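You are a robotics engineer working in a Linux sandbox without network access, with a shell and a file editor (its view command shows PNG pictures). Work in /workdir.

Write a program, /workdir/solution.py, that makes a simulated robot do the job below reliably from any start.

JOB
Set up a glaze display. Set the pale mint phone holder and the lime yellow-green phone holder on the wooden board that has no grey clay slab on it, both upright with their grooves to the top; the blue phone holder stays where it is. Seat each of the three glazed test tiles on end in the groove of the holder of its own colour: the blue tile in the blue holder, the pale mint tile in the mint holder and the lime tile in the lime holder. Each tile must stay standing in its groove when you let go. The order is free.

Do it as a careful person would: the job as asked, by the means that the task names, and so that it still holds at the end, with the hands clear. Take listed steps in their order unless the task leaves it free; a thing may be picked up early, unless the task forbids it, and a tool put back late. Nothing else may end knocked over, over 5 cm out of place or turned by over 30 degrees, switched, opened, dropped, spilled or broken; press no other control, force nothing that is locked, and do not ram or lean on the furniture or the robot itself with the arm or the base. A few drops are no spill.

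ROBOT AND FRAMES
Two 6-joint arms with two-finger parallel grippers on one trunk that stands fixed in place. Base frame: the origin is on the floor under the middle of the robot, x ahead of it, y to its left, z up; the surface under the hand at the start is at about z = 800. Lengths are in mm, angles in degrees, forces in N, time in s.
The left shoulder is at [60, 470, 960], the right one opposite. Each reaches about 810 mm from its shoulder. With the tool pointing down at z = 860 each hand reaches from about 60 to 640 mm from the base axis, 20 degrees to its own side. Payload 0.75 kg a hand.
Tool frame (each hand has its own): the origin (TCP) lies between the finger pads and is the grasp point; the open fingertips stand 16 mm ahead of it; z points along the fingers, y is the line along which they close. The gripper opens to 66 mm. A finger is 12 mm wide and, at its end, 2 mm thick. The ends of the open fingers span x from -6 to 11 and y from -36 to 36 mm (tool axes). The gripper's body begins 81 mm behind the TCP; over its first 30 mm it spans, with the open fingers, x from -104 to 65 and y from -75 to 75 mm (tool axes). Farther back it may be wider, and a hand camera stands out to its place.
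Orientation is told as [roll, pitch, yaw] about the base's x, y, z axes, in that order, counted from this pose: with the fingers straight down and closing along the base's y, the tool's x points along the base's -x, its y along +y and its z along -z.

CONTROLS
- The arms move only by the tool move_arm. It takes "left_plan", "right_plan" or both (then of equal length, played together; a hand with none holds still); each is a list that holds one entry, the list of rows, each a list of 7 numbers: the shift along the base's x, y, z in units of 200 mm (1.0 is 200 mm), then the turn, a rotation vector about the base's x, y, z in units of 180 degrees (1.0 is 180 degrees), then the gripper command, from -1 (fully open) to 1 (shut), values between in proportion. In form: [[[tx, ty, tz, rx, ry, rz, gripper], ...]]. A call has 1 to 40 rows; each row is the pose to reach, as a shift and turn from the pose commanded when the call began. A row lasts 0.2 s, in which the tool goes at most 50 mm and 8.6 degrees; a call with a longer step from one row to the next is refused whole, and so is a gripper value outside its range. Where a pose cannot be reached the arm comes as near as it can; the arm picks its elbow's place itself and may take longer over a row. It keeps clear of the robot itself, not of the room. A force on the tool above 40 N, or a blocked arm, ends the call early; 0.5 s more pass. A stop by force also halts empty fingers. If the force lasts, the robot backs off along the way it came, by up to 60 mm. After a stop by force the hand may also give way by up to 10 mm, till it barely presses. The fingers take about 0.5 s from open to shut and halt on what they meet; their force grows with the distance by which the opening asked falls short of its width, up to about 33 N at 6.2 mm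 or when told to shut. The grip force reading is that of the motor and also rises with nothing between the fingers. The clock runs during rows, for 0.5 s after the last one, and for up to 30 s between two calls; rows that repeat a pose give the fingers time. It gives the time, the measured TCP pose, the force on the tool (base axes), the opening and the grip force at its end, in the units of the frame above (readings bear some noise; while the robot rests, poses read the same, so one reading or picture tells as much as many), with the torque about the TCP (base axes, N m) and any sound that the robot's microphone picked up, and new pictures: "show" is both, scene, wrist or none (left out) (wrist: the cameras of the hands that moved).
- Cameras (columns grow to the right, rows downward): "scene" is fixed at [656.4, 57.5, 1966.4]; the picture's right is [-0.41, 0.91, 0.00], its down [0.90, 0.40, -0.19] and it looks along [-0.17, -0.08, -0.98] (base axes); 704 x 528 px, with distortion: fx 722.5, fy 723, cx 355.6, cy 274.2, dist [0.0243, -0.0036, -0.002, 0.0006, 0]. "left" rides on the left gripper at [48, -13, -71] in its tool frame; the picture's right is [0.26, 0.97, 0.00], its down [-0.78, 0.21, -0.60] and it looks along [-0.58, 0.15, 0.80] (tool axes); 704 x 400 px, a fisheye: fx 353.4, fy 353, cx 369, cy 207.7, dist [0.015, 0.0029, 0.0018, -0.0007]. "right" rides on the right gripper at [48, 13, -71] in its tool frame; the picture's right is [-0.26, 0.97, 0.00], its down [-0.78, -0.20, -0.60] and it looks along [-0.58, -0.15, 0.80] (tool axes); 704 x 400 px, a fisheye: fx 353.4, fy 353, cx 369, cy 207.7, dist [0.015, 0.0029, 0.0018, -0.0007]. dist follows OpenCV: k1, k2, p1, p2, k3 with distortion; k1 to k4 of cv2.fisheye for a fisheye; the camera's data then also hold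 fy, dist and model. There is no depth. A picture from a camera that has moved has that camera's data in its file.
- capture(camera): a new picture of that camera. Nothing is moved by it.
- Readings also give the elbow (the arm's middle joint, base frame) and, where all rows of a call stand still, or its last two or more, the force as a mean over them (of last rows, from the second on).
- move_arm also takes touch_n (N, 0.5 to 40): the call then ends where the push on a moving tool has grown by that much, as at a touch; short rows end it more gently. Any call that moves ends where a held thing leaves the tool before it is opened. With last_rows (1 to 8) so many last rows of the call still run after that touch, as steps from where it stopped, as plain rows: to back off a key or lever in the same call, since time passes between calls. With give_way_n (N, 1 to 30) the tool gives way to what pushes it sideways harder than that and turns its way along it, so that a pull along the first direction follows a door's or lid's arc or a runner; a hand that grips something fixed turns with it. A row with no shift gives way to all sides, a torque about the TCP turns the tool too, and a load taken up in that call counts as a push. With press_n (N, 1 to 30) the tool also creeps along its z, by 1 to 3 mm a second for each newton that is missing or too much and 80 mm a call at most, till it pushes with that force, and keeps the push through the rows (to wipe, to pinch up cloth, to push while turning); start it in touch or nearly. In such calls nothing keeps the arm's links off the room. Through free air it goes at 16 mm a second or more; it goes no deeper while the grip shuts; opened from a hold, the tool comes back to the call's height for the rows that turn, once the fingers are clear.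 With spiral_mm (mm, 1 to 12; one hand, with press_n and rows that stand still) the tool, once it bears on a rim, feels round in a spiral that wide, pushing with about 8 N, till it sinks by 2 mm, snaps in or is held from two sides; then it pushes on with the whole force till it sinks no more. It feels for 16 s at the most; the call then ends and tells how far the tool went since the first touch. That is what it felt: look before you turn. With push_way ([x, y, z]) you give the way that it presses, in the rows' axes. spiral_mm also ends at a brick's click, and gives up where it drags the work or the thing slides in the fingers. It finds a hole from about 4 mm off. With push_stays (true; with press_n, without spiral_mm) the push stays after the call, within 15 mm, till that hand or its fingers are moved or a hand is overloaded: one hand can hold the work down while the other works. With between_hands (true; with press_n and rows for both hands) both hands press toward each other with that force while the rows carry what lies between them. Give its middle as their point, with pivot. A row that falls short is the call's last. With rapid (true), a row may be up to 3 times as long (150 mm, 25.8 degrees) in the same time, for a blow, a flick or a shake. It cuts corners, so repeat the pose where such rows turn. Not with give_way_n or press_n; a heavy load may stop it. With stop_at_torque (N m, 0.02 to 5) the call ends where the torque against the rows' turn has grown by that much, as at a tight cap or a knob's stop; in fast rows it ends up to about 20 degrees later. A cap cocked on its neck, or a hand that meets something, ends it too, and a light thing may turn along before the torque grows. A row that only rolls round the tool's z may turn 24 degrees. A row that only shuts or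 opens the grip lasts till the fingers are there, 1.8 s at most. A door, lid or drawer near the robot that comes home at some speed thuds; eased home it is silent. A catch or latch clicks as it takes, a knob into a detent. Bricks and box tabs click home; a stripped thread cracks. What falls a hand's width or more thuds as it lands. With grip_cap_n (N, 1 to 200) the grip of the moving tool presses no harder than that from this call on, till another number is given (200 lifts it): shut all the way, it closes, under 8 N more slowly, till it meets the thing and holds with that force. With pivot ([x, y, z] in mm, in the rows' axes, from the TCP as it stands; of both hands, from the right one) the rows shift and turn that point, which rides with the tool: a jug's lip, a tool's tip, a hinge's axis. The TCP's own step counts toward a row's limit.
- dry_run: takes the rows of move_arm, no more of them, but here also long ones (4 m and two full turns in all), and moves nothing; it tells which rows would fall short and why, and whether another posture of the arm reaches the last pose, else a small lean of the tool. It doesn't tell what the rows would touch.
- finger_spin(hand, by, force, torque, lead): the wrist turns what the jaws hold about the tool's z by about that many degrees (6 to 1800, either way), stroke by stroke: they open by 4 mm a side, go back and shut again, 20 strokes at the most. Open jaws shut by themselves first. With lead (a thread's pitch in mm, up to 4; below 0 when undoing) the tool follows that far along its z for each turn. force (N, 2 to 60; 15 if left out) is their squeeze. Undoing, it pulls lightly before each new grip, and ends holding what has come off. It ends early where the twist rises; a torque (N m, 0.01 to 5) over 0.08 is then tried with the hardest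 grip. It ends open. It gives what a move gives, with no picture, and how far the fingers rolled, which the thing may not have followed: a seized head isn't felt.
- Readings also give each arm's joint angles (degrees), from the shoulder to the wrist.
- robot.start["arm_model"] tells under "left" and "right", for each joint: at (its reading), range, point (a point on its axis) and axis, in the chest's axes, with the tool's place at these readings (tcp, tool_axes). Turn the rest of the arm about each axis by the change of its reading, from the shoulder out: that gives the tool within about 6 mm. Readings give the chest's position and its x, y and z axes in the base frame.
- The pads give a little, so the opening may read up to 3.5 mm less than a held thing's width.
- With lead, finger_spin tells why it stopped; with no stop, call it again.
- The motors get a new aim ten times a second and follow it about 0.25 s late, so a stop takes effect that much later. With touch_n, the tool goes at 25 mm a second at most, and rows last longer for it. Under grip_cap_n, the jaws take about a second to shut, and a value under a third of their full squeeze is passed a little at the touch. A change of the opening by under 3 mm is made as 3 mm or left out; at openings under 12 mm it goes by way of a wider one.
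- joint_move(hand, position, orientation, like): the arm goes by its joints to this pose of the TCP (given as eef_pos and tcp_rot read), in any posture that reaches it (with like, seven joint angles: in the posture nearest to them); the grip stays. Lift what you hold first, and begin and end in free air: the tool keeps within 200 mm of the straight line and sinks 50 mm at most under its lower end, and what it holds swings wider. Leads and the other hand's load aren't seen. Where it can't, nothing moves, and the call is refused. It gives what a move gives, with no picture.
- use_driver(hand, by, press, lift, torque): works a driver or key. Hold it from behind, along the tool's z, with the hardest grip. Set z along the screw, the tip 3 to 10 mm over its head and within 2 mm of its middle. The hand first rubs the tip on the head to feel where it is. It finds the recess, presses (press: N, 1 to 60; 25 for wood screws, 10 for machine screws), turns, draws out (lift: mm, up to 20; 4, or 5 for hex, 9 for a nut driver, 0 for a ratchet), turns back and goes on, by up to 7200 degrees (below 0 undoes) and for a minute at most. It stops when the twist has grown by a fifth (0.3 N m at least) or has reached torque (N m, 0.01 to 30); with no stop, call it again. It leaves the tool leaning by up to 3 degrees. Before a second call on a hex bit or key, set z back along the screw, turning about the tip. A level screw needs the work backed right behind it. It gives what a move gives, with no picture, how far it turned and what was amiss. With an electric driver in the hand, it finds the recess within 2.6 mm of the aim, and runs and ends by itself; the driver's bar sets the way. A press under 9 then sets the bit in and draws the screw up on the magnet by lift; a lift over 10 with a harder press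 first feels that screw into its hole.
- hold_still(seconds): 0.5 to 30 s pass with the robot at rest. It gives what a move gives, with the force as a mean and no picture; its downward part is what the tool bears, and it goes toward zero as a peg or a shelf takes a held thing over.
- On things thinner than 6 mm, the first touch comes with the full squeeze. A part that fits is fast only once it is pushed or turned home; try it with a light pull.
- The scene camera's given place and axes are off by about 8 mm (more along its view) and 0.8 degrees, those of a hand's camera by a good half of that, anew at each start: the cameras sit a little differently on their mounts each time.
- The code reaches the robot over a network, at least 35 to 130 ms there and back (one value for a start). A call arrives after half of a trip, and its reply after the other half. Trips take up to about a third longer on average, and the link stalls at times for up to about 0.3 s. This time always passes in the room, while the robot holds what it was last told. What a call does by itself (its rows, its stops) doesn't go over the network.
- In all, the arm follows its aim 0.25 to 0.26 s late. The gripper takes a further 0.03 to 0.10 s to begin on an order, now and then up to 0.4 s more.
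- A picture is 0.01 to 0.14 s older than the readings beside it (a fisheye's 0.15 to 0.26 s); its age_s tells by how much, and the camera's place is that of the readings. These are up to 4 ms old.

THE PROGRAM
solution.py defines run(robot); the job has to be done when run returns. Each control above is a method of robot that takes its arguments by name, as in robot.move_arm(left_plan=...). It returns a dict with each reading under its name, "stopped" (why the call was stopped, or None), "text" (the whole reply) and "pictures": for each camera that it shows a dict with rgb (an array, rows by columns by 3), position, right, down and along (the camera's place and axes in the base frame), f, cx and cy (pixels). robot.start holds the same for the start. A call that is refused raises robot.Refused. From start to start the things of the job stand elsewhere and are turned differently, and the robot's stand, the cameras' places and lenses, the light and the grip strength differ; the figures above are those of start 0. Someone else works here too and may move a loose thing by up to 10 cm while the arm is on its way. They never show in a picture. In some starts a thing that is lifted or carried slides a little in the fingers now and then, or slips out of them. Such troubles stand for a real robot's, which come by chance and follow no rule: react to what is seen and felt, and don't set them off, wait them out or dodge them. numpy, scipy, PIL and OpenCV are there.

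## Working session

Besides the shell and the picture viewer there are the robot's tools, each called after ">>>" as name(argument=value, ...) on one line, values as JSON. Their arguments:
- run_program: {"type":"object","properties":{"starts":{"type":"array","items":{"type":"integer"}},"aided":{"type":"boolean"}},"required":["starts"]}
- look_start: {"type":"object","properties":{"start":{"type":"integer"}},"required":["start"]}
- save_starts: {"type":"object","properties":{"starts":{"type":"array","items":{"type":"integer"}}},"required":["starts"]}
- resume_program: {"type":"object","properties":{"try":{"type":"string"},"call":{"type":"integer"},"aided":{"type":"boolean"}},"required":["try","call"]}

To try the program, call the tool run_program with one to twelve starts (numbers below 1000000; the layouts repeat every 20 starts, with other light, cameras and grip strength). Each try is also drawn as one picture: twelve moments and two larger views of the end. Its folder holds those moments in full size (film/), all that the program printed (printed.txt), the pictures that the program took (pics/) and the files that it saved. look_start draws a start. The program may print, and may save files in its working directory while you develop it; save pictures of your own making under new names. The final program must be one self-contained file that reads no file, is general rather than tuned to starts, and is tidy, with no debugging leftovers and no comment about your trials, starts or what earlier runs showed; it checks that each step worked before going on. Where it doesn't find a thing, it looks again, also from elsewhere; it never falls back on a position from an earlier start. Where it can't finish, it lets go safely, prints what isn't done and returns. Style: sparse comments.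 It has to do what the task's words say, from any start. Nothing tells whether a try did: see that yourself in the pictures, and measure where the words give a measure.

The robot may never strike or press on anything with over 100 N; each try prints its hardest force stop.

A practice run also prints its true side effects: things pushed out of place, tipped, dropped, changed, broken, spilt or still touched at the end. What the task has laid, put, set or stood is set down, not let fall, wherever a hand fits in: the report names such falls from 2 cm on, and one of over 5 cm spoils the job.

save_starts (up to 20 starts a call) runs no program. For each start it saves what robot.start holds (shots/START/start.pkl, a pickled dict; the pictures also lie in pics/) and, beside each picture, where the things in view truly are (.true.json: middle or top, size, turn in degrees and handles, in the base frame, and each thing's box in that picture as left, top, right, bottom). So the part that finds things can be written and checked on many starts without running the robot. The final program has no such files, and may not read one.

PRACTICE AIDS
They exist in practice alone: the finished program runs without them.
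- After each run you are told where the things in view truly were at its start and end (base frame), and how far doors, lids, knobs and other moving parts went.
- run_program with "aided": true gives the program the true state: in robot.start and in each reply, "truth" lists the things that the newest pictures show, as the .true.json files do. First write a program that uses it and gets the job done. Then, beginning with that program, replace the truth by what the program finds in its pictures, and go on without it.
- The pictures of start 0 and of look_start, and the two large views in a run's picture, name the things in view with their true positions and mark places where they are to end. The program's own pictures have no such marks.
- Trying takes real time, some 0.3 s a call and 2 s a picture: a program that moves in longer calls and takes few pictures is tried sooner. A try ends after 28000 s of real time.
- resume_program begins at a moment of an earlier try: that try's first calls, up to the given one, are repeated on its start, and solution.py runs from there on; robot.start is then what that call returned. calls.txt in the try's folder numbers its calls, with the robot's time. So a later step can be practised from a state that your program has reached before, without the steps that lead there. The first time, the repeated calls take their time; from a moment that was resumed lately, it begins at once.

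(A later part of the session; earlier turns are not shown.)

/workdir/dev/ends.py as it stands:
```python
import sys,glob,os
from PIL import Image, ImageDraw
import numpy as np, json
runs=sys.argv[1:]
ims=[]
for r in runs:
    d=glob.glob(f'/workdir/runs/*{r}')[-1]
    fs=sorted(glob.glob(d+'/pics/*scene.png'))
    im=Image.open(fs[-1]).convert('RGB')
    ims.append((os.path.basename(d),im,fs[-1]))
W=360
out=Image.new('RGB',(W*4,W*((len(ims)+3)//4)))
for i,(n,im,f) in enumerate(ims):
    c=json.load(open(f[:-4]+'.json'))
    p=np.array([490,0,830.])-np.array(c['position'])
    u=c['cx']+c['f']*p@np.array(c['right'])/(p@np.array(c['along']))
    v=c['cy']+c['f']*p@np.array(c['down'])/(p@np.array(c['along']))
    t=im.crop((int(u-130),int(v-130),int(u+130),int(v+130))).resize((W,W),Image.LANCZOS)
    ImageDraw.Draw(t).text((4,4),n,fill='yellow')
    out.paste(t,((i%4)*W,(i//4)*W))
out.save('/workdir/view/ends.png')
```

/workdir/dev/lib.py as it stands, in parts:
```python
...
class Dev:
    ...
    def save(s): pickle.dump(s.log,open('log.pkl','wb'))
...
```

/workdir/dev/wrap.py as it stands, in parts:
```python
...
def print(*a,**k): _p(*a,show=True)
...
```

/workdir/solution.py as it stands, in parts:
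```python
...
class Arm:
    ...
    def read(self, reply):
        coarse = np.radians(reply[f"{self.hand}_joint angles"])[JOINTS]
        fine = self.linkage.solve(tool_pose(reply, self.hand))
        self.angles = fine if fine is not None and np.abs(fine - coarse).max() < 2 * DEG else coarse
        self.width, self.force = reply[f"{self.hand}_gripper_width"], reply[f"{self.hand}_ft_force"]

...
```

View /workdir/view/ends.png

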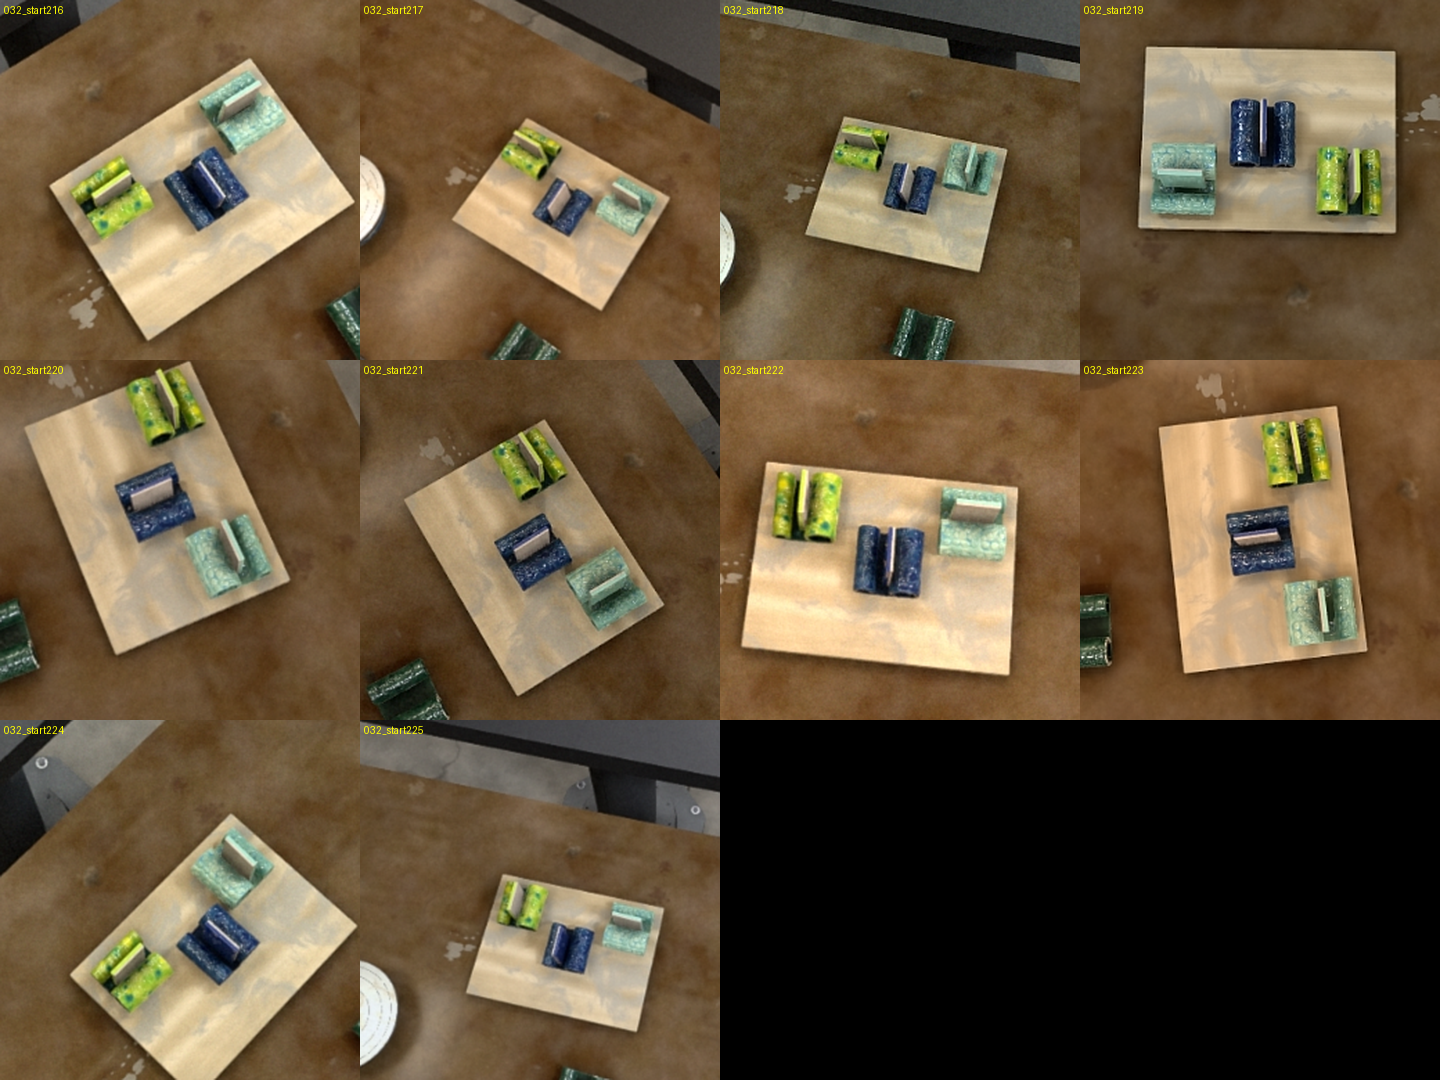

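>>> run_program(starts=[226,227,228,229,230,231,232,233,234,235])

```text
start 226: the program ran to its end; ended at 441 s after 212 calls; force stops 0; side effects: none; picture: runs/033_start226/film.png
truly, at the start (base frame, mm): mint phone holder middle [551.0, 263.0, 820.0], turned 67.0 degrees; ware board top [500.0, 0.0, 812.0], turned -90.0 degrees; lime green phone holder middle [496.0, -328.0, 820.0], turned -77.0 degrees; blue test tile middle [269.0, -123.0, 803.0], turned 121.0 degrees; blue phone holder groove top [500.0, 0.0, 817.0], turned -90.0 degrees; mint test tile middle [377.0, 345.0, 803.0], turned 82.0 degrees; mint phone holder groove top [554.0, 271.0, 806.0], turned 67.0 degrees; lime test tile middle [350.0, -333.0, 803.0], turned 70.0 degrees; lime green phone holder groove top [498.0, -335.0, 805.0], turned -77.0 degrees; needle tool middle [400.0, 784.0, 805.0], turned -90.0 degrees; clay lump middle [587.0, 798.0, 821.0]; clay slab middle [570.0, 530.0, 815.0]; wooden pottery rib middle [681.0, 879.0, 802.0], turned -15.0 degrees; slab board middle [615.0, 530.0, 806.0], turned -90.0 degrees; blue phone holder middle [500.0, 5.0, 830.0], turned -90.0 degrees; ware board middle [500.0, 0.0, 806.0], turned -90.0 degrees
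truly, at the end (base frame, mm): mint phone holder middle [443.0, 100.0, 832.0], turned -178.0 degrees; lime green phone holder middle [446.0, -97.0, 832.0], turned -179.0 degrees; blue test tile middle [501.0, 5.0, 855.0], turned -88.0 degrees; blue phone holder groove top [500.0, 0.0, 817.0], turned -90.0 degrees; mint test tile middle [437.0, 100.0, 856.0], turned -128.0 degrees; mint phone holder groove top [435.0, 100.0, 818.0], turned -178.0 degrees; lime test tile middle [443.0, -96.0, 855.0], turned -79.0 degrees; lime green phone holder groove top [439.0, -97.0, 817.0], turned -179.0 degrees; bisque phone holder middle [550.0, -499.0, 818.0], turned -10.0 degrees; clay slab middle [570.0, 530.0, 815.0]; kiln power switch middle [567.0, -895.0, 961.0], turned to -12.0 degrees (shut -12.0, open 12.0); phone charging pad middle [630.0, -665.0, 805.0], turned -90.0 degrees; slab board middle [615.0, 530.0, 806.0], turned -90.0 degrees; slab guide stick middle [680.0, 522.0, 815.0], turned -90.0 degrees
truly, parts that move: kiln door latch turns from 0 (shut) to 90 (open) degrees: -0 at the start, -0 to -0 on the way, -0 at the end; banding wheel turns from 0 (shut) to 360 (open) degrees: 0 at the start, 0 to 0 on the way, 0 at the end; kiln power switch turns from -12 (shut) to 12 (open) degrees: -12 at the start, -12 to -12 on the way, -12 at the end
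The display is set up.

start 227: the program ran to its end; ended at 406 s after 205 calls; force stops 0; side effects: none; picture: runs/033_start227/film.png
truly, at the start (base frame, mm): mint phone holder middle [567.0, 202.0, 820.0], turned 176.0 degrees; ware board top [550.0, 0.0, 812.0], turned -90.0 degrees; lime green phone holder middle [591.0, -271.0, 820.0], turned 141.0 degrees; blue test tile middle [357.0, -60.0, 803.0], turned 173.0 degrees; blue phone holder groove top [550.0, 0.0, 817.0], turned -90.0 degrees; mint test tile middle [342.0, 153.0, 803.0], turned 77.0 degrees; mint phone holder groove top [559.0, 203.0, 806.0], turned 176.0 degrees; lime test tile middle [410.0, -352.0, 803.0], turned 90.0 degrees; lime green phone holder groove top [586.0, -267.0, 805.0], turned 141.0 degrees; needle tool middle [450.0, 784.0, 805.0], turned -90.0 degrees; clay lump middle [637.0, 798.0, 821.0]; blue phone holder middle [550.0, 5.0, 830.0], turned -90.0 degrees; clay slab middle [620.0, 530.0, 815.0]; ware board middle [550.0, 0.0, 806.0], turned -90.0 degrees; slab board middle [665.0, 530.0, 806.0], turned -90.0 degrees
truly, at the end (base frame, mm): mint phone holder middle [495.0, 95.0, 832.0], turned -179.0 degrees; lime green phone holder middle [494.0, -98.0, 832.0], turned -180.0 degrees; blue test tile middle [551.0, 6.0, 855.0], turned 91.0 degrees; blue phone holder groove top [550.0, 0.0, 817.0], turned -90.0 degrees; mint test tile middle [490.0, 94.0, 856.0], turned 7.0 degrees; mint phone holder groove top [487.0, 95.0, 818.0], turned -179.0 degrees; lime test tile middle [492.0, -96.0, 855.0], turned -178.0 degrees; lime green phone holder groove top [487.0, -98.0, 817.0], turned -180.0 degrees; needle tool middle [450.0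, 784.0, 805.0], turned -90.0 degrees; clay slab middle [620.0, 530.0, 815.0]; bisque phone holder middle [600.0, -499.0, 818.0], turned -10.0 degrees; kiln power switch middle [617.0, -895.0, 961.0], turned to -12.0 degrees (shut -12.0, open 12.0); clay lump middle [637.0, 798.0, 821.0]; slab board middle [665.0, 530.0, 806.0], turned -90.0 degrees
truly, parts that move: banding wheel turns from 0 (shut) to 360 (open) degrees: 0 at the start, 0 to 0 on the way, 0 at the end; kiln power switch turns from -12 (shut) to 12 (open) degrees: -12 at the start, -12 to -12 on the way, -12 at the end
The display is set up.

start 228: the program ran to its end; ended at 411 s after 198 calls; force stops 0; side effects: none; picture: runs/033_start228/film.png
truly, at the start (base frame, mm): mint phone holder middle [520.0, 212.0, 820.0], turned -140.0 degrees; ware board top [500.0, -50.0, 812.0], turned -90.0 degrees; lime green phone holder middle [541.0, -313.0, 820.0], turned 142.0 degrees; blue test tile middle [310.0, -81.0, 803.0], turned 92.0 degrees; blue phone holder groove top [500.0, -50.0, 817.0], turned -90.0 degrees; mint test tile middle [291.0, 260.0, 803.0], turned 43.0 degrees; mint phone holder groove top [514.0, 207.0, 806.0], turned -140.0 degrees; lime test tile middle [292.0, -218.0, 803.0], turned -76.0 degrees; lime green phone holder groove top [536.0, -309.0, 805.0], turned 142.0 degrees; blue phone holder middle [500.0, -45.0, 830.0], turned -90.0 degrees; ware board middle [500.0, -50.0, 806.0], turned -90.0 degrees; banding wheel middle [690.0, -370.0, 854.0], turned to 0.0 degrees (shut 0.0, open 360.0); banding wheel base middle [690.0, -370.0, 820.0], turned -90.0 degrees; bisque phone holder middle [550.0, -549.0, 818.0], turned -10.0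 degrees; dark green phone holder middle [729.0, 36.0, 817.0], turned -93.0 degrees
truly, at the end (base frame, mm): mint phone holder middle [445.0, 46.0, 832.0], turned -180.0 degrees; ware board top [500.0, -50.0, 812.0], turned -90.0 degrees; lime green phone holder middle [441.0, -146.0, 832.0], turned 180.0 degrees; blue test tile middle [501.0, -47.0, 855.0], turned 79.0 degrees; blue phone holder groove top [500.0, -50.0, 817.0], turned -90.0 degrees; mint test tile middle [440.0, 44.0, 856.0], turned 16.0 degrees; mint phone holder groove top [437.0, 46.0, 818.0], turned -180.0 degrees; lime test tile middle [438.0, -142.0, 855.0], turned 96.0 degrees; bisque phone holder middle [550.0, -549.0, 818.0], turned -10.0 degrees; clay slab middle [570.0, 480.0, 815.0]; phone charging pad middle [630.0, -715.0, 805.0], turned -90.0 degrees; slab board middle [615.0, 480.0, 806.0], turned -90.0 degrees; kiln power switch middle [567.0, -945.0, 961.0], turned to -12.0 degrees (shut -12.0, open 12.0); damp clay phone holder middle [689.0, -551.0, 819.0], turned 10.0 degrees
truly, parts that move: banding wheel turns from 0 (shut) to 360 (open) degrees: 0 at the start, 0 to 0 on the way, 0 at the end; kiln power switch turns from -12 (shut) to 12 (open) degrees: -12 at the start, -12 to -12 on the way, -12 at the end
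The display is set up.

start 229: the program ran to its end; ended at 808 s after 345 calls; force stops 0; side effects: none; picture: runs/033_start229/film.png
truly, at the start (base frame, mm): mint phone holder middle [633.0, 247.0, 820.0], turned 28.0 degrees; ware board top [500.0, 0.0, 812.0], turned -90.0 degrees; lime green phone holder middle [504.0, -387.0, 820.0], turned 123.0 degrees; blue test tile middle [266.0, 46.0, 803.0], turned 175.0 degrees; blue phone holder groove top [500.0, 0.0, 817.0], turned -90.0 degrees; mint test tile middle [266.0, 197.0, 803.0], turned -150.0 degrees; mint phone holder groove top [640.0, 251.0, 806.0], turned 28.0 degrees; lime test tile middle [263.0, -262.0, 803.0], turned -114.0 degrees; lime green phone holder groove top [500.0, -381.0, 805.0], turned 123.0 degrees; needle tool middle [400.0, 784.0, 805.0], turned -90.0 degrees; clay lump middle [587.0, 798.0, 821.0]; blue phone holder middle [500.0, 5.0, 830.0], turned -90.0 degrees; clay slab middle [570.0, 530.0, 815.0]; ware board middle [500.0, 0.0, 806.0], turned -90.0 degrees; wooden pottery rib middle [680.0, 879.0, 802.0], turned -15.0 degrees; slab board middle [615.0, 530.0, 806.0], turned -90.0 degrees
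truly, at the end (base frame, mm): mint phone holder middle [445.0, 95.0, 832.0], turned 91.0 degrees; ware board top [500.0, 0.0, 812.0], turned -90.0 degrees; lime green phone holder middle [444.0, -97.0, 832.0], turned 179.0 degrees; blue test tile middle [500.0, 3.0, 855.0], turned 79.0 degrees; blue phone holder groove top [500.0, 0.0, 817.0], turned -90.0 degrees; mint test tile middle [447.0, 99.0, 856.0], turned 53.0 degrees; mint phone holder groove top [445.0, 103.0, 818.0], turned 91.0 degrees; lime test tile middle [442.0, -95.0, 855.0], turned 96.0 degrees; lime green phone holder groove top [437.0, -97.0, 817.0], turned 179.0 degrees; bisque phone holder middle [550.0, -499.0, 818.0], turned -10.0 degrees; clay slab middle [570.0, 530.0, 815.0]; kiln power switch middle [567.0, -895.0, 961.0], turned to -12.0 degrees (shut -12.0, open 12.0); phone charging pad middle [630.0, -665.0, 805.0], turned -90.0 degrees; slab board middle [615.0, 530.0, 806.0], turned -90.0 degrees; kiln door latch middle [608.0, -841.0, 1198.0], turned to -0.0 degrees (shut 0.0, open 90.0); slab guide stick middle [680.0, 522.0, 815.0], turned -90.0 degrees
truly, parts that move: kiln power switch turns from -12 (shut) to 12 (open) degrees: -12 at the start, -12 to -12 on the way, -12 at the end; banding wheel turns from 0 (shut) to 360 (open) degrees: 0 at the start, 0 to 0 on the way, 0 at the end; kiln door latch turns from 0 (shut) to 90 (open) degrees: -0 at the start, -0 to -0 on the way, -0 at the end
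the blue tile is not where it should be
The display is set up.

start 230: the program ran to its end; ended at 402 s after 198 calls; force stops 0; side effects: none; picture: runs/033_start230/film.png
truly, at the start (base frame, mm): mint phone holder middle [638.0, 209.0, 820.0], turned -128.0 degrees; ware board top [500.0, -50.0, 812.0], turned -90.0 degrees; lime green phone holder middle [548.0, -318.0, 820.0], turned 102.0 degrees; blue test tile middle [321.0, -77.0, 803.0], turned -12.0 degrees; blue phone holder groove top [500.0, -50.0, 817.0], turned -90.0 degrees; mint test tile middle [373.0, 221.0, 803.0], turned -8.0 degrees; mint phone holder groove top [633.0, 203.0, 806.0], turned -128.0 degrees; lime test tile middle [397.0, -362.0, 803.0], turned 50.0 degrees; lime green phone holder groove top [547.0, -311.0, 805.0], turned 102.0 degrees; needle tool middle [400.0, 734.0, 805.0], turned -90.0 degrees; clay lump middle [587.0, 748.0, 821.0]; blue phone holder middle [500.0, -45.0, 830.0], turned -90.0 degrees; clay slab middle [570.0, 480.0, 815.0]; ware board middle [500.0, -50.0, 806.0], turned -90.0 degrees; slab board middle [615.0, 480.0, 806.0], turned -90.0 degrees; wooden pottery rib middle [681.0, 829.0, 802.0], turned -15.0 degrees
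truly, at the end (base frame, mm): mint phone holder middle [442.0, 48.0, 832.0], turned -179.0 degrees; ware board top [500.0, -50.0, 812.0], turned -90.0 degrees; lime green phone holder middle [444.0, -148.0, 832.0], turned 180.0 degrees; blue test tile middle [501.0, -45.0, 855.0], turned -89.0 degrees; blue phone holder groove top [500.0, -50.0, 817.0], turned -90.0 degrees; mint test tile middle [436.0, 46.0, 856.0], turned -169.0 degrees; mint phone holder groove top [433.0, 48.0, 818.0], turned -179.0 degrees; lime test tile middle [441.0, -146.0, 855.0], turned -68.0 degrees; lime green phone holder groove top [437.0, -148.0, 817.0], turned 180.0 degrees; needle tool middle [400.0, 734.0, 805.0], turned -90.0 degrees; bisque phone holder middle [550.0, -549.0, 818.0], turned -10.0 degrees; clay lump middle [587.0, 748.0, 821.0]; clay slab middle [570.0, 480.0, 815.0]; phone charging pad middle [630.0, -715.0, 805.0], turned -90.0 degrees; slab board middle [615.0, 480.0, 806.0], turned -90.0 degrees; kiln power switch middle [567.0, -945.0, 961.0], turned to -12.0 degrees (shut -12.0, open 12.0)
truly, parts that move: banding wheel turns from 0 (shut) to 360 (open) degrees: 0 at the start, 0 to 0 on the way, 0 at the end; phone side button slides from 0 (shut) to 1 (open) mm: -0 at the start, -0 to -0 on the way, -0 at the end; kiln door latch turns from 0 (shut) to 90 (open) degrees: -0 at the start, -0 to -0 on the way, -0 at the end; kiln power switch turns from -12 (shut) to 12 (open) degrees: -12 at the start, -12 to -12 on the way, -12 at the end
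The display is set up.

start 231: the program ran to its end; ended at 456 s after 221 calls; force stops 0; side effects: none; picture: runs/033_start231/film.png
truly, at the start (base frame, mm): mint phone holder middle [632.0, 260.0, 820.0], turned 32.0 degrees; ware board top [500.0, 0.0, 812.0], turned -90.0 degrees; lime green phone holder middle [526.0, -358.0, 820.0], turned 164.0 degrees; blue test tile middle [280.0, -196.0, 803.0], turned -125.0 degrees; blue phone holder groove top [500.0, 0.0, 817.0], turned -90.0 degrees; mint test tile middle [355.0, 376.0, 803.0], turned -166.0 degrees; mint phone holder groove top [639.0, 264.0, 806.0], turned 32.0 degrees; lime test tile middle [319.0, -316.0, 803.0], turned -89.0 degrees; lime green phone holder groove top [519.0, -356.0, 805.0], turned 164.0 degrees; needle tool middle [400.0, 784.0, 805.0], turned -90.0 degrees; blue phone holder middle [500.0, 5.0, 830.0], turned -90.0 degrees; ware board middle [500.0, 0.0, 806.0], turned -90.0 degrees; banding wheel middle [690.0, -320.0, 854.0], turned to 0.0 degrees (shut 0.0, open 360.0); clay lump middle [587.0, 798.0, 821.0]; clay slab middle [570.0, 530.0, 815.0]; bisque phone holder middle [550.0, -499.0, 818.0], turned -10.0 degrees
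truly, at the end (base frame, mm): mint phone holder middle [444.0, 96.0, 832.0], turned 90.0 degrees; ware board top [500.0, 0.0, 812.0], turned -90.0 degrees; lime green phone holder middle [446.0, -97.0, 832.0], turned -179.0 degrees; blue test tile middle [501.0, 4.0, 855.0], turned -101.0 degrees; blue phone holder groove top [500.0, 0.0, 817.0], turned -90.0 degrees; mint test tile middle [446.0, 102.0, 856.0], turned -131.0 degrees; mint phone holder groove top [444.0, 104.0, 818.0], turned 90.0 degrees; lime test tile middle [442.0, -96.0, 855.0], turned 116.0 degrees; bisque phone holder middle [550.0, -499.0, 818.0], turned -10.0 degrees; clay slab middle [570.0, 530.0, 815.0]; kiln power switch middle [567.0, -895.0, 961.0], turned to -12.0 degrees (shut -12.0, open 12.0); phone charging pad middle [630.0, -665.0, 805.0], turned -90.0 degrees; slab board middle [615.0, 530.0, 806.0], turned -90.0 degrees; kiln door latch middle [608.0, -841.0, 1198.0], turned to -0.0 degrees (shut 0.0, open 90.0); slab guide stick middle [680.0, 522.0, 815.0], turned -90.0 degrees
truly, parts that move: banding wheel turns from 0 (shut) to 360 (open) degrees: 0 at the start, 0 to 0 on the way, 0 at the end; kiln power switch turns from -12 (shut) to 12 (open) degrees: -12 at the start, -12 to -12 on the way, -12 at the end; kiln door latch turns from 0 (shut) to 90 (open) degrees: -0 at the start, -0 to -0 on the way, -0 at the end
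The display is set up.

start 232: the program ran to its end; ended at 449 s after 223 calls; force stops 0; side effects: none; picture: runs/033_start232/film.png
truly, at the start (base frame, mm): mint phone holder middle [600.0, 159.0, 820.0], turned 1.0 degrees; ware board top [550.0, -50.0, 812.0], turned -90.0 degrees; lime green phone holder middle [555.0, -366.0, 820.0], turned 178.0 degrees; blue test tile middle [326.0, -87.0, 803.0], turned -117.0 degrees; blue phone holder groove top [550.0, -50.0, 817.0], turned -90.0 degrees; mint test tile middle [333.0, 95.0, 803.0], turned -40.0 degrees; mint phone holder groove top [608.0, 159.0, 806.0], turned 1.0 degrees; lime test tile middle [402.0, -290.0, 803.0], turned -41.0 degrees; lime green phone holder groove top [548.0, -366.0, 805.0], turned 178.0 degrees; needle tool middle [450.0, 734.0, 805.0], turned -90.0 degrees; clay lump middle [637.0, 748.0, 821.0]; clay slab middle [620.0, 480.0, 815.0]; blue phone holder middle [550.0, -45.0, 830.0], turned -90.0 degrees; ware board middle [550.0, -50.0, 806.0], turned -90.0 degrees; slab board middle [665.0, 480.0, 806.0], turned -90.0 degrees; wooden pottery rib middle [731.0, 829.0, 802.0], turned -15.0 degrees
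truly, at the end (base frame, mm): mint phone holder middle [496.0, 43.0, 832.0], turned 91.0 degrees; ware board top [550.0, -50.0, 812.0], turned -90.0 degrees; lime green phone holder middle [495.0, -144.0, 832.0], turned -180.0 degrees; blue test tile middle [552.0, -46.0, 855.0], turned -100.0 degrees; blue phone holder groove top [550.0, -50.0, 817.0], turned -90.0 degrees; mint test tile middle [496.0, 49.0, 856.0], turned 48.0 degrees; mint phone holder groove top [496.0, 51.0, 818.0], turned 91.0 degrees; lime test tile middle [490.0, -144.0, 855.0], turned -24.0 degrees; lime green phone holder groove top [488.0, -144.0, 817.0], turned -180.0 degrees; bisque phone holder middle [600.0, -549.0, 818.0], turned -10.0 degrees; clay slab middle [620.0, 480.0, 815.0]; phone charging pad middle [680.0, -715.0, 805.0], turned -90.0 degrees; kiln power switch middle [617.0, -945.0, 961.0], turned to -12.0 degrees (shut -12.0, open 12.0); slab board middle [665.0, 480.0, 806.0], turned -90.0 degrees
truly, parts that move: banding wheel turns from 0 (shut) to 360 (open) degrees: 0 at the start, 0 to 0 on the way, 0 at the end; phone side button slides from 0 (shut) to 1 (open) mm: -0 at the start, -0 to -0 on the way, -0 at the end; kiln power switch turns from -12 (shut) to 12 (open) degrees: -12 at the start, -12 to -12 on the way, -12 at the end
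The display is set up.

start 233: the program ran to its end; ended at 390 s after 193 calls; force stops 0; side effects: none; picture: runs/033_start233/film.png
truly, at the start (base frame, mm): mint phone holder middle [597.0, 241.0, 820.0], turned 68.0 degrees; ware board top [500.0, 0.0, 812.0], turned -90.0 degrees; lime green phone holder middle [501.0, -321.0, 820.0], turned -7.0 degrees; blue test tile middle [332.0, -33.0, 803.0], turned 158.0 degrees; blue phone holder groove top [500.0, 0.0, 817.0], turned -90.0 degrees; mint test tile middle [306.0, 207.0, 803.0], turned -122.0 degrees; mint phone holder groove top [600.0, 249.0, 806.0], turned 68.0 degrees; lime test tile middle [298.0, -246.0, 803.0], turned -8.0 degrees; lime green phone holder groove top [508.0, -322.0, 805.0], turned -7.0 degrees; needle tool middle [400.0, 784.0, 805.0], turned -90.0 degrees; clay lump middle [587.0, 798.0, 821.0]; blue phone holder middle [500.0, 5.0, 830.0], turned -90.0 degrees; ware board middle [500.0, 0.0, 806.0], turned -90.0 degrees; clay slab middle [570.0, 530.0, 815.0]; slab board middle [615.0, 530.0, 806.0], turned -90.0 degrees
truly, at the end (base frame, mm): mint phone holder middle [443.0, 95.0, 832.0], turned 89.0 degrees; lime green phone holder middle [446.0, -94.0, 832.0], turned -178.0 degrees; blue test tile middle [502.0, 4.0, 855.0], turned -100.0 degrees; blue phone holder groove top [500.0, 0.0, 817.0], turned -90.0 degrees; mint test tile middle [444.0, 100.0, 856.0], turned 49.0 degrees; mint phone holder groove top [443.0, 103.0, 818.0], turned 89.0 degrees; lime test tile middle [443.0, -91.0, 855.0], turned 98.0 degrees; lime green phone holder groove top [439.0, -94.0, 817.0], turned -178.0 degrees; bisque phone holder middle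 [550.0, -499.0, 818.0], turned -10.0 degrees; clay slab middle [570.0, 530.0, 815.0]; kiln power switch middle [567.0, -895.0, 961.0], turned to -12.0 degrees (shut -12.0, open 12.0); slab board middle [615.0, 530.0, 806.0], turned -90.0 degrees; phone charging pad middle [630.0, -665.0, 805.0], turned -90.0 degrees; slab guide stick middle [680.0, 522.0, 815.0], turned -90.0 degrees
truly, parts that move: banding wheel turns from 0 (shut) to 360 (open) degrees: 0 at the start, 0 to 0 on the way, 0 at the end; kiln door latch turns from 0 (shut) to 90 (open) degrees: -0 at the start, -0 to -0 on the way, -0 at the end; kiln power switch turns from -12 (shut) to 12 (open) degrees: -12 at the start, -12 to -12 on the way, -12 at the end
The display is set up.

start 234: the program ran to its end; ended at 572 s after 283 calls; force stops 0; side effects: none; picture: runs/033_start234/film.png
truly, at the start (base frame, mm): mint phone holder middle [562.0, 184.0, 820.0], turned 39.0 degrees; ware board top [500.0, -50.0, 812.0], turned -90.0 degrees; lime green phone holder middle [530.0, -312.0, 820.0], turned 108.0 degrees; blue test tile middle [276.0, -170.0, 803.0], turned 136.0 degrees; blue phone holder groove top [500.0, -50.0, 817.0], turned -90.0 degrees; mint test tile middle [381.0, 307.0, 803.0], turned -163.0 degrees; mint phone holder groove top [568.0, 189.0, 806.0], turned 39.0 degrees; lime test tile middle [417.0, -328.0, 803.0], turned -160.0 degrees; lime green phone holder groove top [528.0, -305.0, 805.0], turned 108.0 degrees; needle tool middle [400.0, 734.0, 805.0], turned -90.0 degrees; clay lump middle [587.0, 748.0, 821.0]; blue phone holder middle [500.0, -45.0, 830.0], turned -90.0 degrees; ware board middle [500.0, -50.0, 806.0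], turned -90.0 degrees; clay slab middle [570.0, 480.0, 815.0]; slab board middle [615.0, 480.0, 806.0], turned -90.0 degrees; banding wheel middle [690.0, -370.0, 854.0], turned to 0.0 degrees (shut 0.0, open 360.0)
truly, at the end (base frame, mm): mint phone holder middle [445.0, 47.0, 832.0], turned 89.0 degrees; ware board top [500.0, -50.0, 812.0], turned -90.0 degrees; lime green phone holder middle [447.0, -147.0, 832.0], turned -179.0 degrees; blue test tile middle [499.0, -48.0, 855.0], turned 79.0 degrees; blue phone holder groove top [500.0, -50.0, 817.0], turned -90.0 degrees; mint test tile middle [447.0, 51.0, 856.0], turned -128.0 degrees; mint phone holder groove top [445.0, 55.0, 818.0], turned 89.0 degrees; lime test tile middle [445.0, -144.0, 855.0], turned -104.0 degrees; bisque phone holder middle [550.0, -549.0, 818.0], turned -10.0 degrees; clay slab middle [570.0, 480.0, 815.0]; phone charging pad middle [630.0, -715.0, 805.0], turned -90.0 degrees; slab board middle [615.0, 480.0, 806.0], turned -90.0 degrees; kiln power switch middle [567.0, -945.0, 961.0], turned to -12.0 degrees (shut -12.0, open 12.0); kiln door latch middle [608.0, -891.0, 1198.0], turned to -0.0 degrees (shut 0.0, open 90.0); damp clay phone holder middle [689.0, -551.0, 819.0], turned 10.0 degrees
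truly, parts that move: banding wheel turns from 0 (shut) to 360 (open) degrees: 0 at the start, 0 to 0 on the way, 0 at the end; kiln power switch turns from -12 (shut) to 12 (open) degrees: -12 at the start, -12 to -12 on the way, -12 at the end; phone side button slides from 0 (shut) to 1 (open) mm: -0 at the start, -0 to -0 on the way, -0 at the end; kiln door latch turns from 0 (shut) to 90 (open) degrees: -0 at the start, -0 to -0 on the way, -0 at the end
the left arm stopped: stopped in row 9 (left hand): the held thing left the tool; the commanded pose is now the measured one
The display is set up.

start 235: the program ran to its end; ended at 471 s after 232 calls; force stops 0; side effects: none; picture: runs/033_start235/film.png
truly, at the start (base frame, mm): mint phone holder middle [499.0, 273.0, 820.0], turned -62.0 degrees; ware board top [500.0, 0.0, 812.0], turned -90.0 degrees; lime green phone holder middle [516.0, -280.0, 820.0], turned 11.0 degrees; blue test tile middle [296.0, 44.0, 803.0], turned 132.0 degrees; blue phone holder groove top [500.0, 0.0, 817.0], turned -90.0 degrees; mint test tile middle [300.0, 203.0, 803.0], turned 10.0 degrees; mint phone holder groove top [503.0, 266.0, 806.0], turned -62.0 degrees; lime test tile middle [393.0, -235.0, 803.0], turned -128.0 degrees; lime green phone holder groove top [523.0, -279.0, 805.0], turned 11.0 degrees; blue phone holder middle [500.0, 5.0, 830.0], turned -90.0 degrees; ware board middle [500.0, 0.0, 806.0], turned -90.0 degrees; banding wheel middle [690.0, -320.0, 854.0], turned to 0.0 degrees (shut 0.0, open 360.0); dark green phone holder middle [729.0, 86.0, 817.0], turned -93.0 degrees
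truly, at the end (base frame, mm): mint phone holder middle [447.0, 96.0, 832.0], turned 179.0 degrees; ware board top [500.0, 0.0, 812.0], turned -90.0 degrees; lime green phone holder middle [444.0, -94.0, 832.0], turned -179.0 degrees; blue test tile middle [501.0, 4.0, 855.0], turned 80.0 degrees; blue phone holder groove top [500.0, 0.0, 817.0], turned -90.0 degrees; mint test tile middle [443.0, 94.0, 856.0], turned 3.0 degrees; mint phone holder groove top [439.0, 96.0, 818.0], turned 179.0 degrees; lime test tile middle [441.0, -92.0, 855.0], turned 105.0 degrees; lime green phone holder groove top [437.0, -94.0, 817.0], turned -179.0 degrees; bisque phone holder middle [550.0, -499.0, 818.0], turned -10.0 degrees; clay slab middle [570.0, 530.0, 815.0]; kiln power switch middle [567.0, -895.0, 961.0], turned to -12.0 degrees (shut -12.0, open 12.0); slab board middle [615.0, 530.0, 806.0], turned -90.0 degrees; phone charging pad middle [630.0, -665.0, 805.0], turned -90.0 degrees; slab guide stick middle [680.0, 522.0, 815.0], turned -90.0 degrees
truly, parts that move: banding wheel turns from 0 (shut) to 360 (open) degrees: 0 at the start, 0 to 0 on the way, 0 at the end; kiln power switch turns from -12 (shut) to 12 (open) degrees: -12 at the start, -12 to -12 on the way, -12 at the end; phone side button slides from 0 (shut) to 1 (open) mm: -0 at the start, -0 to -0 on the way, -0 at the end; kiln door latch turns from 0 (shut) to 90 (open) degrees: -0 at the start, -0 to -0 on the way, -0 at the end
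The display is set up.
```

```bash
cd /workdir && cmp solution.py runs/033_start235/solution.py && echo same && python dev/ends.py start226 start227 start228 start229 start230 start231 start232 start233 start234 start235 && python - <<'EOF'
import glob,itertools,os
def longest(d):
    names=[l.split()[-1] for l in open(d+'/calls.txt') if l[0].isdigit()]
    return [n for k,g in itertools.groupby(names) if k=='move_arm' and (n:=len(list(g)))>=12]
print('check against logged runs')
for d in sorted(glob.glob('runs/027_*')):
    print(os.path.basename(d),longest(d),open(d+'/log.txt').read().count('== straighten'))
print('final version')
for d in sorted(glob.glob('runs/03[23]_*')): print(os.path.basename(d),longest(d),end='; ')
EOF
echo; grep -n "open(\|pickle\|truth\|imwrite\|TODO\|debug" solution.py; grep -n "^import\|^from" solution.py; grep -n "#" solution.py | grep -v -- "-----"
```

```text
same
check against logged runs
027_start31 [15] 1
027_start40 [] 0
027_start41 [19, 16] 2
027_start42 [] 0
027_start43 [] 0
027_start46 [] 0
027_start55 [] 0
027_start58 [] 0
final version
032_start216 []; 032_start217 [17]; 032_start218 []; 032_start219 [19]; 032_start220 [16]; 032_start221 []; 032_start222 [16]; 032_start223 [16]; 032_start224 []; 032_start225 []; 033_start226 []; 033_start227 []; 033_start228 []; 033_start229 []; 033_start230 []; 033_start231 []; 033_start232 []; 033_start233 []; 033_start234 [17]; 033_start235 [17]; 
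541:    def ease_open(self, opening):
1427:        arm.ease_open(OPENING if thing.kind == "tile" else min(arm.width + 13, OPENING))
8:import collections
9:import functools
10:import itertools
12:import cv2
13:import numpy as np
14:from scipy.spatial import ConvexHull
15:from scipy.spatial.transform import Rotation
28:# Holders across their grooves: the rolls as (from x, to x, height), the floor's height, the length.
34:# Degrees at which a tile's foot is stopped when it slips while leaning on the big roll or the small one.
219:        # The brown table serves as the reference for brightness and colour cast.
378:        # The board's sides may be lit or dark, so only top edges with no side in view are used.
422:        # With all joints at zero, forearm and hand point straight up.
721:        # Glaze mirrors the room when seen aslant, so a held tile is known by its edges alone.
759:            # Neighbouring points share their errors, so a thing counts as a limited number of them.
791:            # From afar, a groove or a gleam would cut a thing in two.
831:        # Low in a groove, a tile is hidden by the rolls.
930:        # What shows between the robot and the work is the table's edge and the floor.
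1092:        # The finger under the tile does the pushing. The foot stays by the roll that has stopped it.
1187:    # ---- moving
1240:    # ---- looking
1376:    # ---- handling
1412:        # Shutting squares the thing up between the fingers.
1452:        # Beside the holder, the whole tile shows against other colours.
1476:        # It is looked at once more at the end, when it has had time to slip.
1504:        # The jaws part by steps, so that the tile's rocking dies down between them.
1563:    # ---- what is next
1608:            # A step that keeps failing waits till the others have had their turn.
```

View /workdir/view/ends.png

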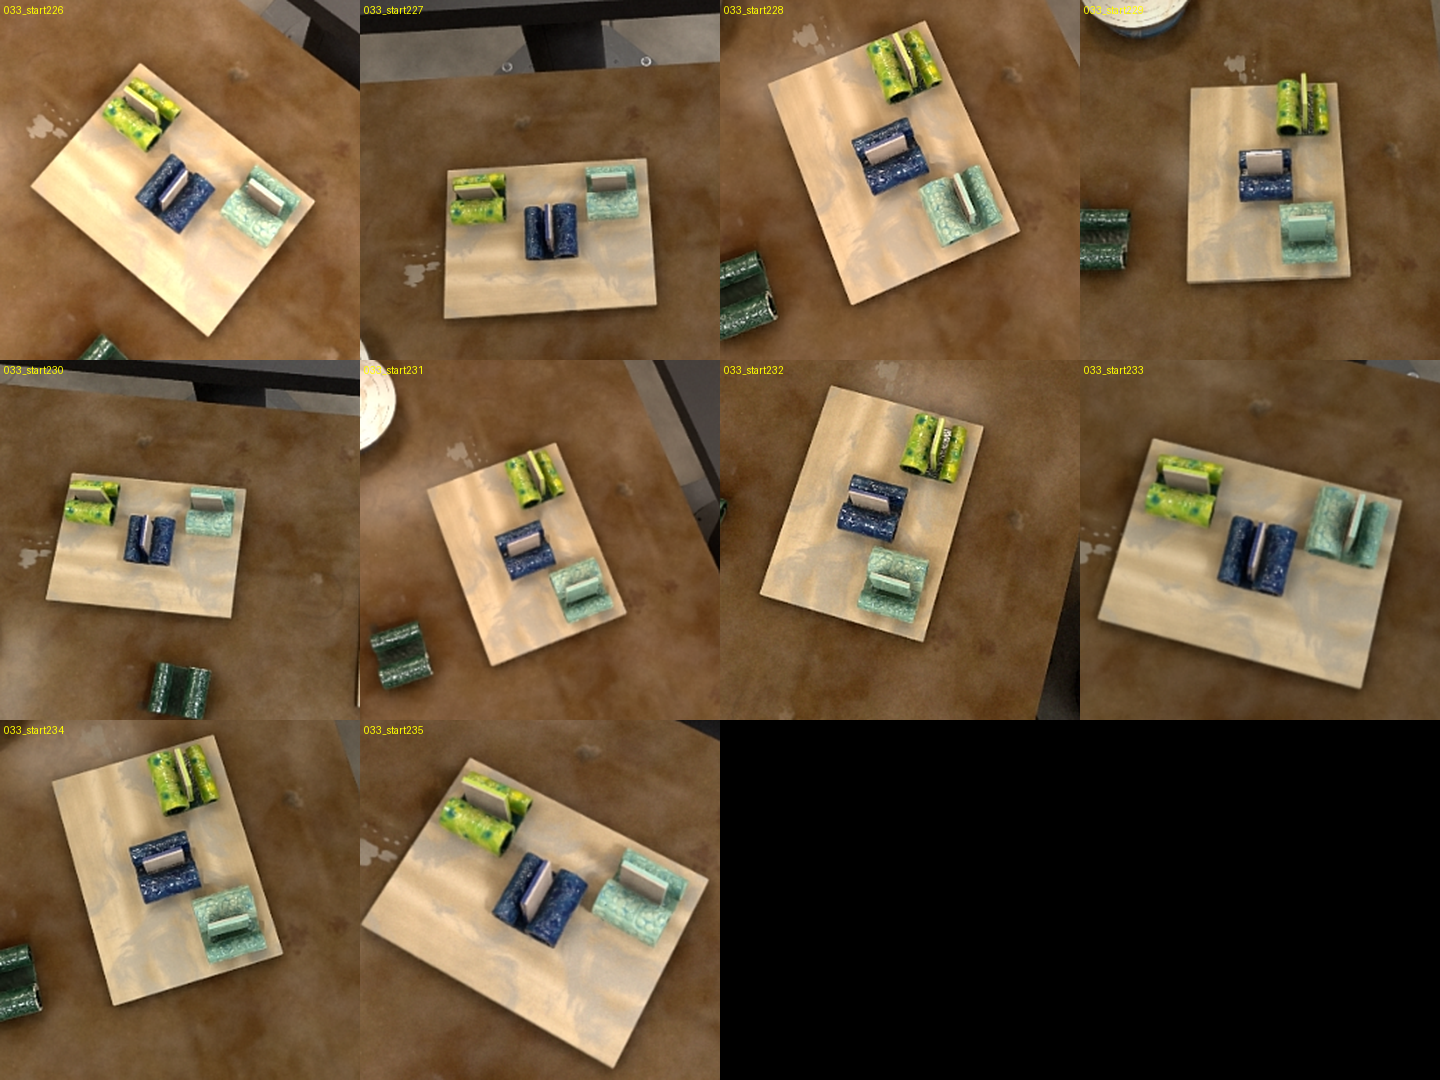

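View /workdir/runs/033_start229/film.png

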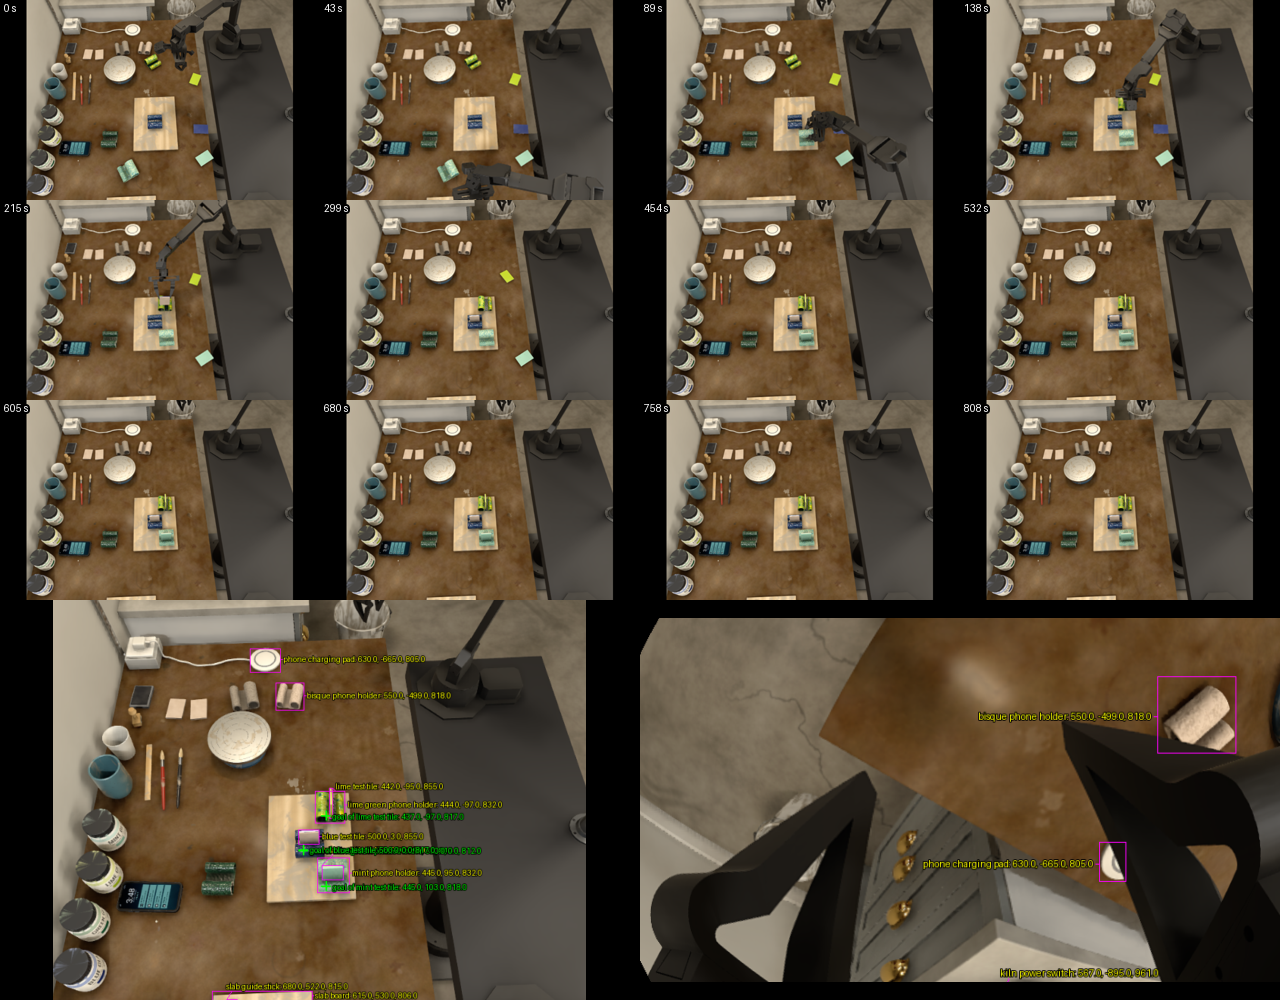

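```bash
cd /workdir && awk '$2>440' runs/033_start229/calls.txt | awk '{printf "%s:%s ", $2, substr($4,1,1)}' | cut -c1-900; echo; ls runs/033_start229/pics | grep png | tail -48 | tr '\n' ' '; sed -n '/def search/,/def choose/p;/def resting/,/^$/p' solution.py | head -60
```

```text
444.1:m 444.2:c 452.9:m 453.7:j 453.7:c 458.5:m 462.5:m 464.5:m 464.5:c 469.1:m 473.3:m 475.0:m 475.8:j 475.8:c 483.5:m 483.6:c 491.1:m 491.8:j 491.9:c 500.6:m 500.6:c 509.4:m 510.2:j 510.2:c 515.1:m 519.0:m 521.0:m 521.0:c 525.6:m 529.8:m 531.5:m 532.3:j 532.3:c 539.9:m 539.9:c 547.5:m 548.2:j 548.2:c 557.1:m 557.1:c 565.9:m 566.7:j 566.7:c 571.5:m 575.5:m 577.4:m 577.5:c 582.1:m 586.2:m 588.0:m 588.7:j 588.8:c 596.3:m 596.4:c 604.0:m 604.7:j 604.8:c 613.5:m 613.5:c 622.3:m 623.0:j 623.1:c 627.9:m 632.0:m 634.0:m 634.0:c 638.7:m 642.8:m 644.5:m 645.3:j 645.4:c 652.8:m 652.9:c 660.6:m 661.4:j 661.4:c 670.1:m 670.1:c 679.0:m 679.7:j 679.8:c 684.6:m 688.5:m 690.5:m 690.5:c 695.1:m 699.2:m 701.0:m 701.8:j 701.8:c 709.3:m 709.3:c 716.9:m 717.6:j 717.7:c 726.4:m 726.4:c 735.2:m 736.0:j 736.0:c 740.8:m 744.8:m 746.7:m 746.7:c 751.4:m 755.5:m 757.3:m 758.0:j 758.1:c 765.5:m 765.6:c 773.0:m 773.

231_left.png 235_left.png 237_left.png 239_left.png 241_left.png 248_left.png 255_left.png 259_scene.png 261_right.png 264_scene.png 268_right.png 273_scene.png 275_right.png 278_scene.png 280_right.png 283_scene.png 287_right.png 292_scene.png 294_right.png 297_scene.png 299_right.png 302_scene.png 306_right.png 311_scene.png 313_right.png 316_scene.png 318_right.png 321_scene.png 325_right.png 330_scene.png 332_right.png 335_scene.png 337_right.png 340_scene.png 344_right.png 349_scene.png 351_right.png 354_scene.png 356_right.png 359_scene.png 363_right.png 368_scene.png 370_right.png 373_scene.png 375_right.png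 378_scene.png 380_left.png 383_scene.png     def search(self, picture, camera, thing, score, middle, radius, yaws):
        """For each yaw, the merit (1 at best) and the level pose at which the thing matches best."""
        eye = self.camera_pose(camera)[:3, 3] - middle
        rise = thing.points[:, 2].max() - (thing.size[2] / 2 if thing.kind == "holder" else 0)
        reach = int((np.linalg.norm(thing.size[:2]) / 2 + thing.size[2]) / CELL) + 5
        cells = (np.broadcast_to(radius, 2) / CELL).astype(int)
        score = (score * (self.hidden(picture, camera, thing) == 0)).astype(np.float32)
        plan = self.top_view(picture, camera, score, middle + Z * rise, cells + reach)
        if camera not in self.arms:
            # From afar, a groove or a gleam would cut a thing in two.
            plan = -grown(-grown(plan, 5), 5)
        matches = []
        for yaw in yaws:
            inside = np.zeros((2 * reach + 1,) * 2, np.uint8)
            for solid in thing.solids:
                rays = solid.points @ turn(Z * yaw).T - eye
                shadow = (eye + rays * (rise - eye[2]) / rays[:, 2:])[:, 1::-1] / CELL + reach
                cv2.fillConvexPoly(inside, cv2.convexHull(np.round(shadow * 8).astype(np.int32)), 1, shift=3)
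            ring = grown(inside, 4) - inside
            kernel = (inside / inside.sum() - ring / ring.sum()).astype(np.float32) / 2
            merits = cv2.matchTemplate(plan, kernel, cv2.TM_CCORR)
            spot = np.unravel_index(merits.argmax(), merits.shape)
            matches.append((merits.max(), flat_pose(*(middle[:2] + (spot - cells) * CELL), middle[2], yaw)))
        return matches

    def on_board(self, points, margin=0.0):
        local = place(inverse(self.pose(self.board)), points)
        return bool((np.abs(local[..., :2]) < self.board.size[:2] / 2 - margin).all())

    def resting(self, thing, position):
    def resting(self, thing, position):
        """The position at the height where the thing lies there."""
        """The position at the height where the thing lies there."""
        level = TABLE + BOARD_SIZE[2] * (thing is not self.board and self.on_board(position))
        level = TABLE + BOARD_SIZE[2] * (thing is not self.board and self.on_board(position))
        return np.array([*position[:2], level - thing.points[:, 2].min()])
        return np.array([*position[:2], level - thing.points[:, 2].min()])


    def choose(self, picture, camera, thing, poses):
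```

```bash
cd /workdir && python - <<'EOF'
from PIL import Image, ImageDraw
fs=['261_right','268_right','275_right','280_right','287_right','380_left']
out=Image.new('RGB',(440*3,250*2+330))
for i,f in enumerate(fs):
    im=Image.open(f'runs/033_start229/pics/{f}.png').convert('RGB').resize((440,250)); ImageDraw.Draw(im).text((4,4),f,fill='yellow')
    out.paste(im,((i%3)*440,(i//3)*250))
for i,f in enumerate(['259_scene','264_scene','273_scene','278_scene']):
    im=Image.open(f'runs/033_start229/pics/{f}.png').convert('RGB').crop((265,245,425,405)).resize((330,330),Image.LANCZOS); ImageDraw.Draw(im).text((4,4),f,fill='yellow')
    out.paste(im,(i*330,500))
out.save('view/a.png')
EOF
```

```text
(no output)
```

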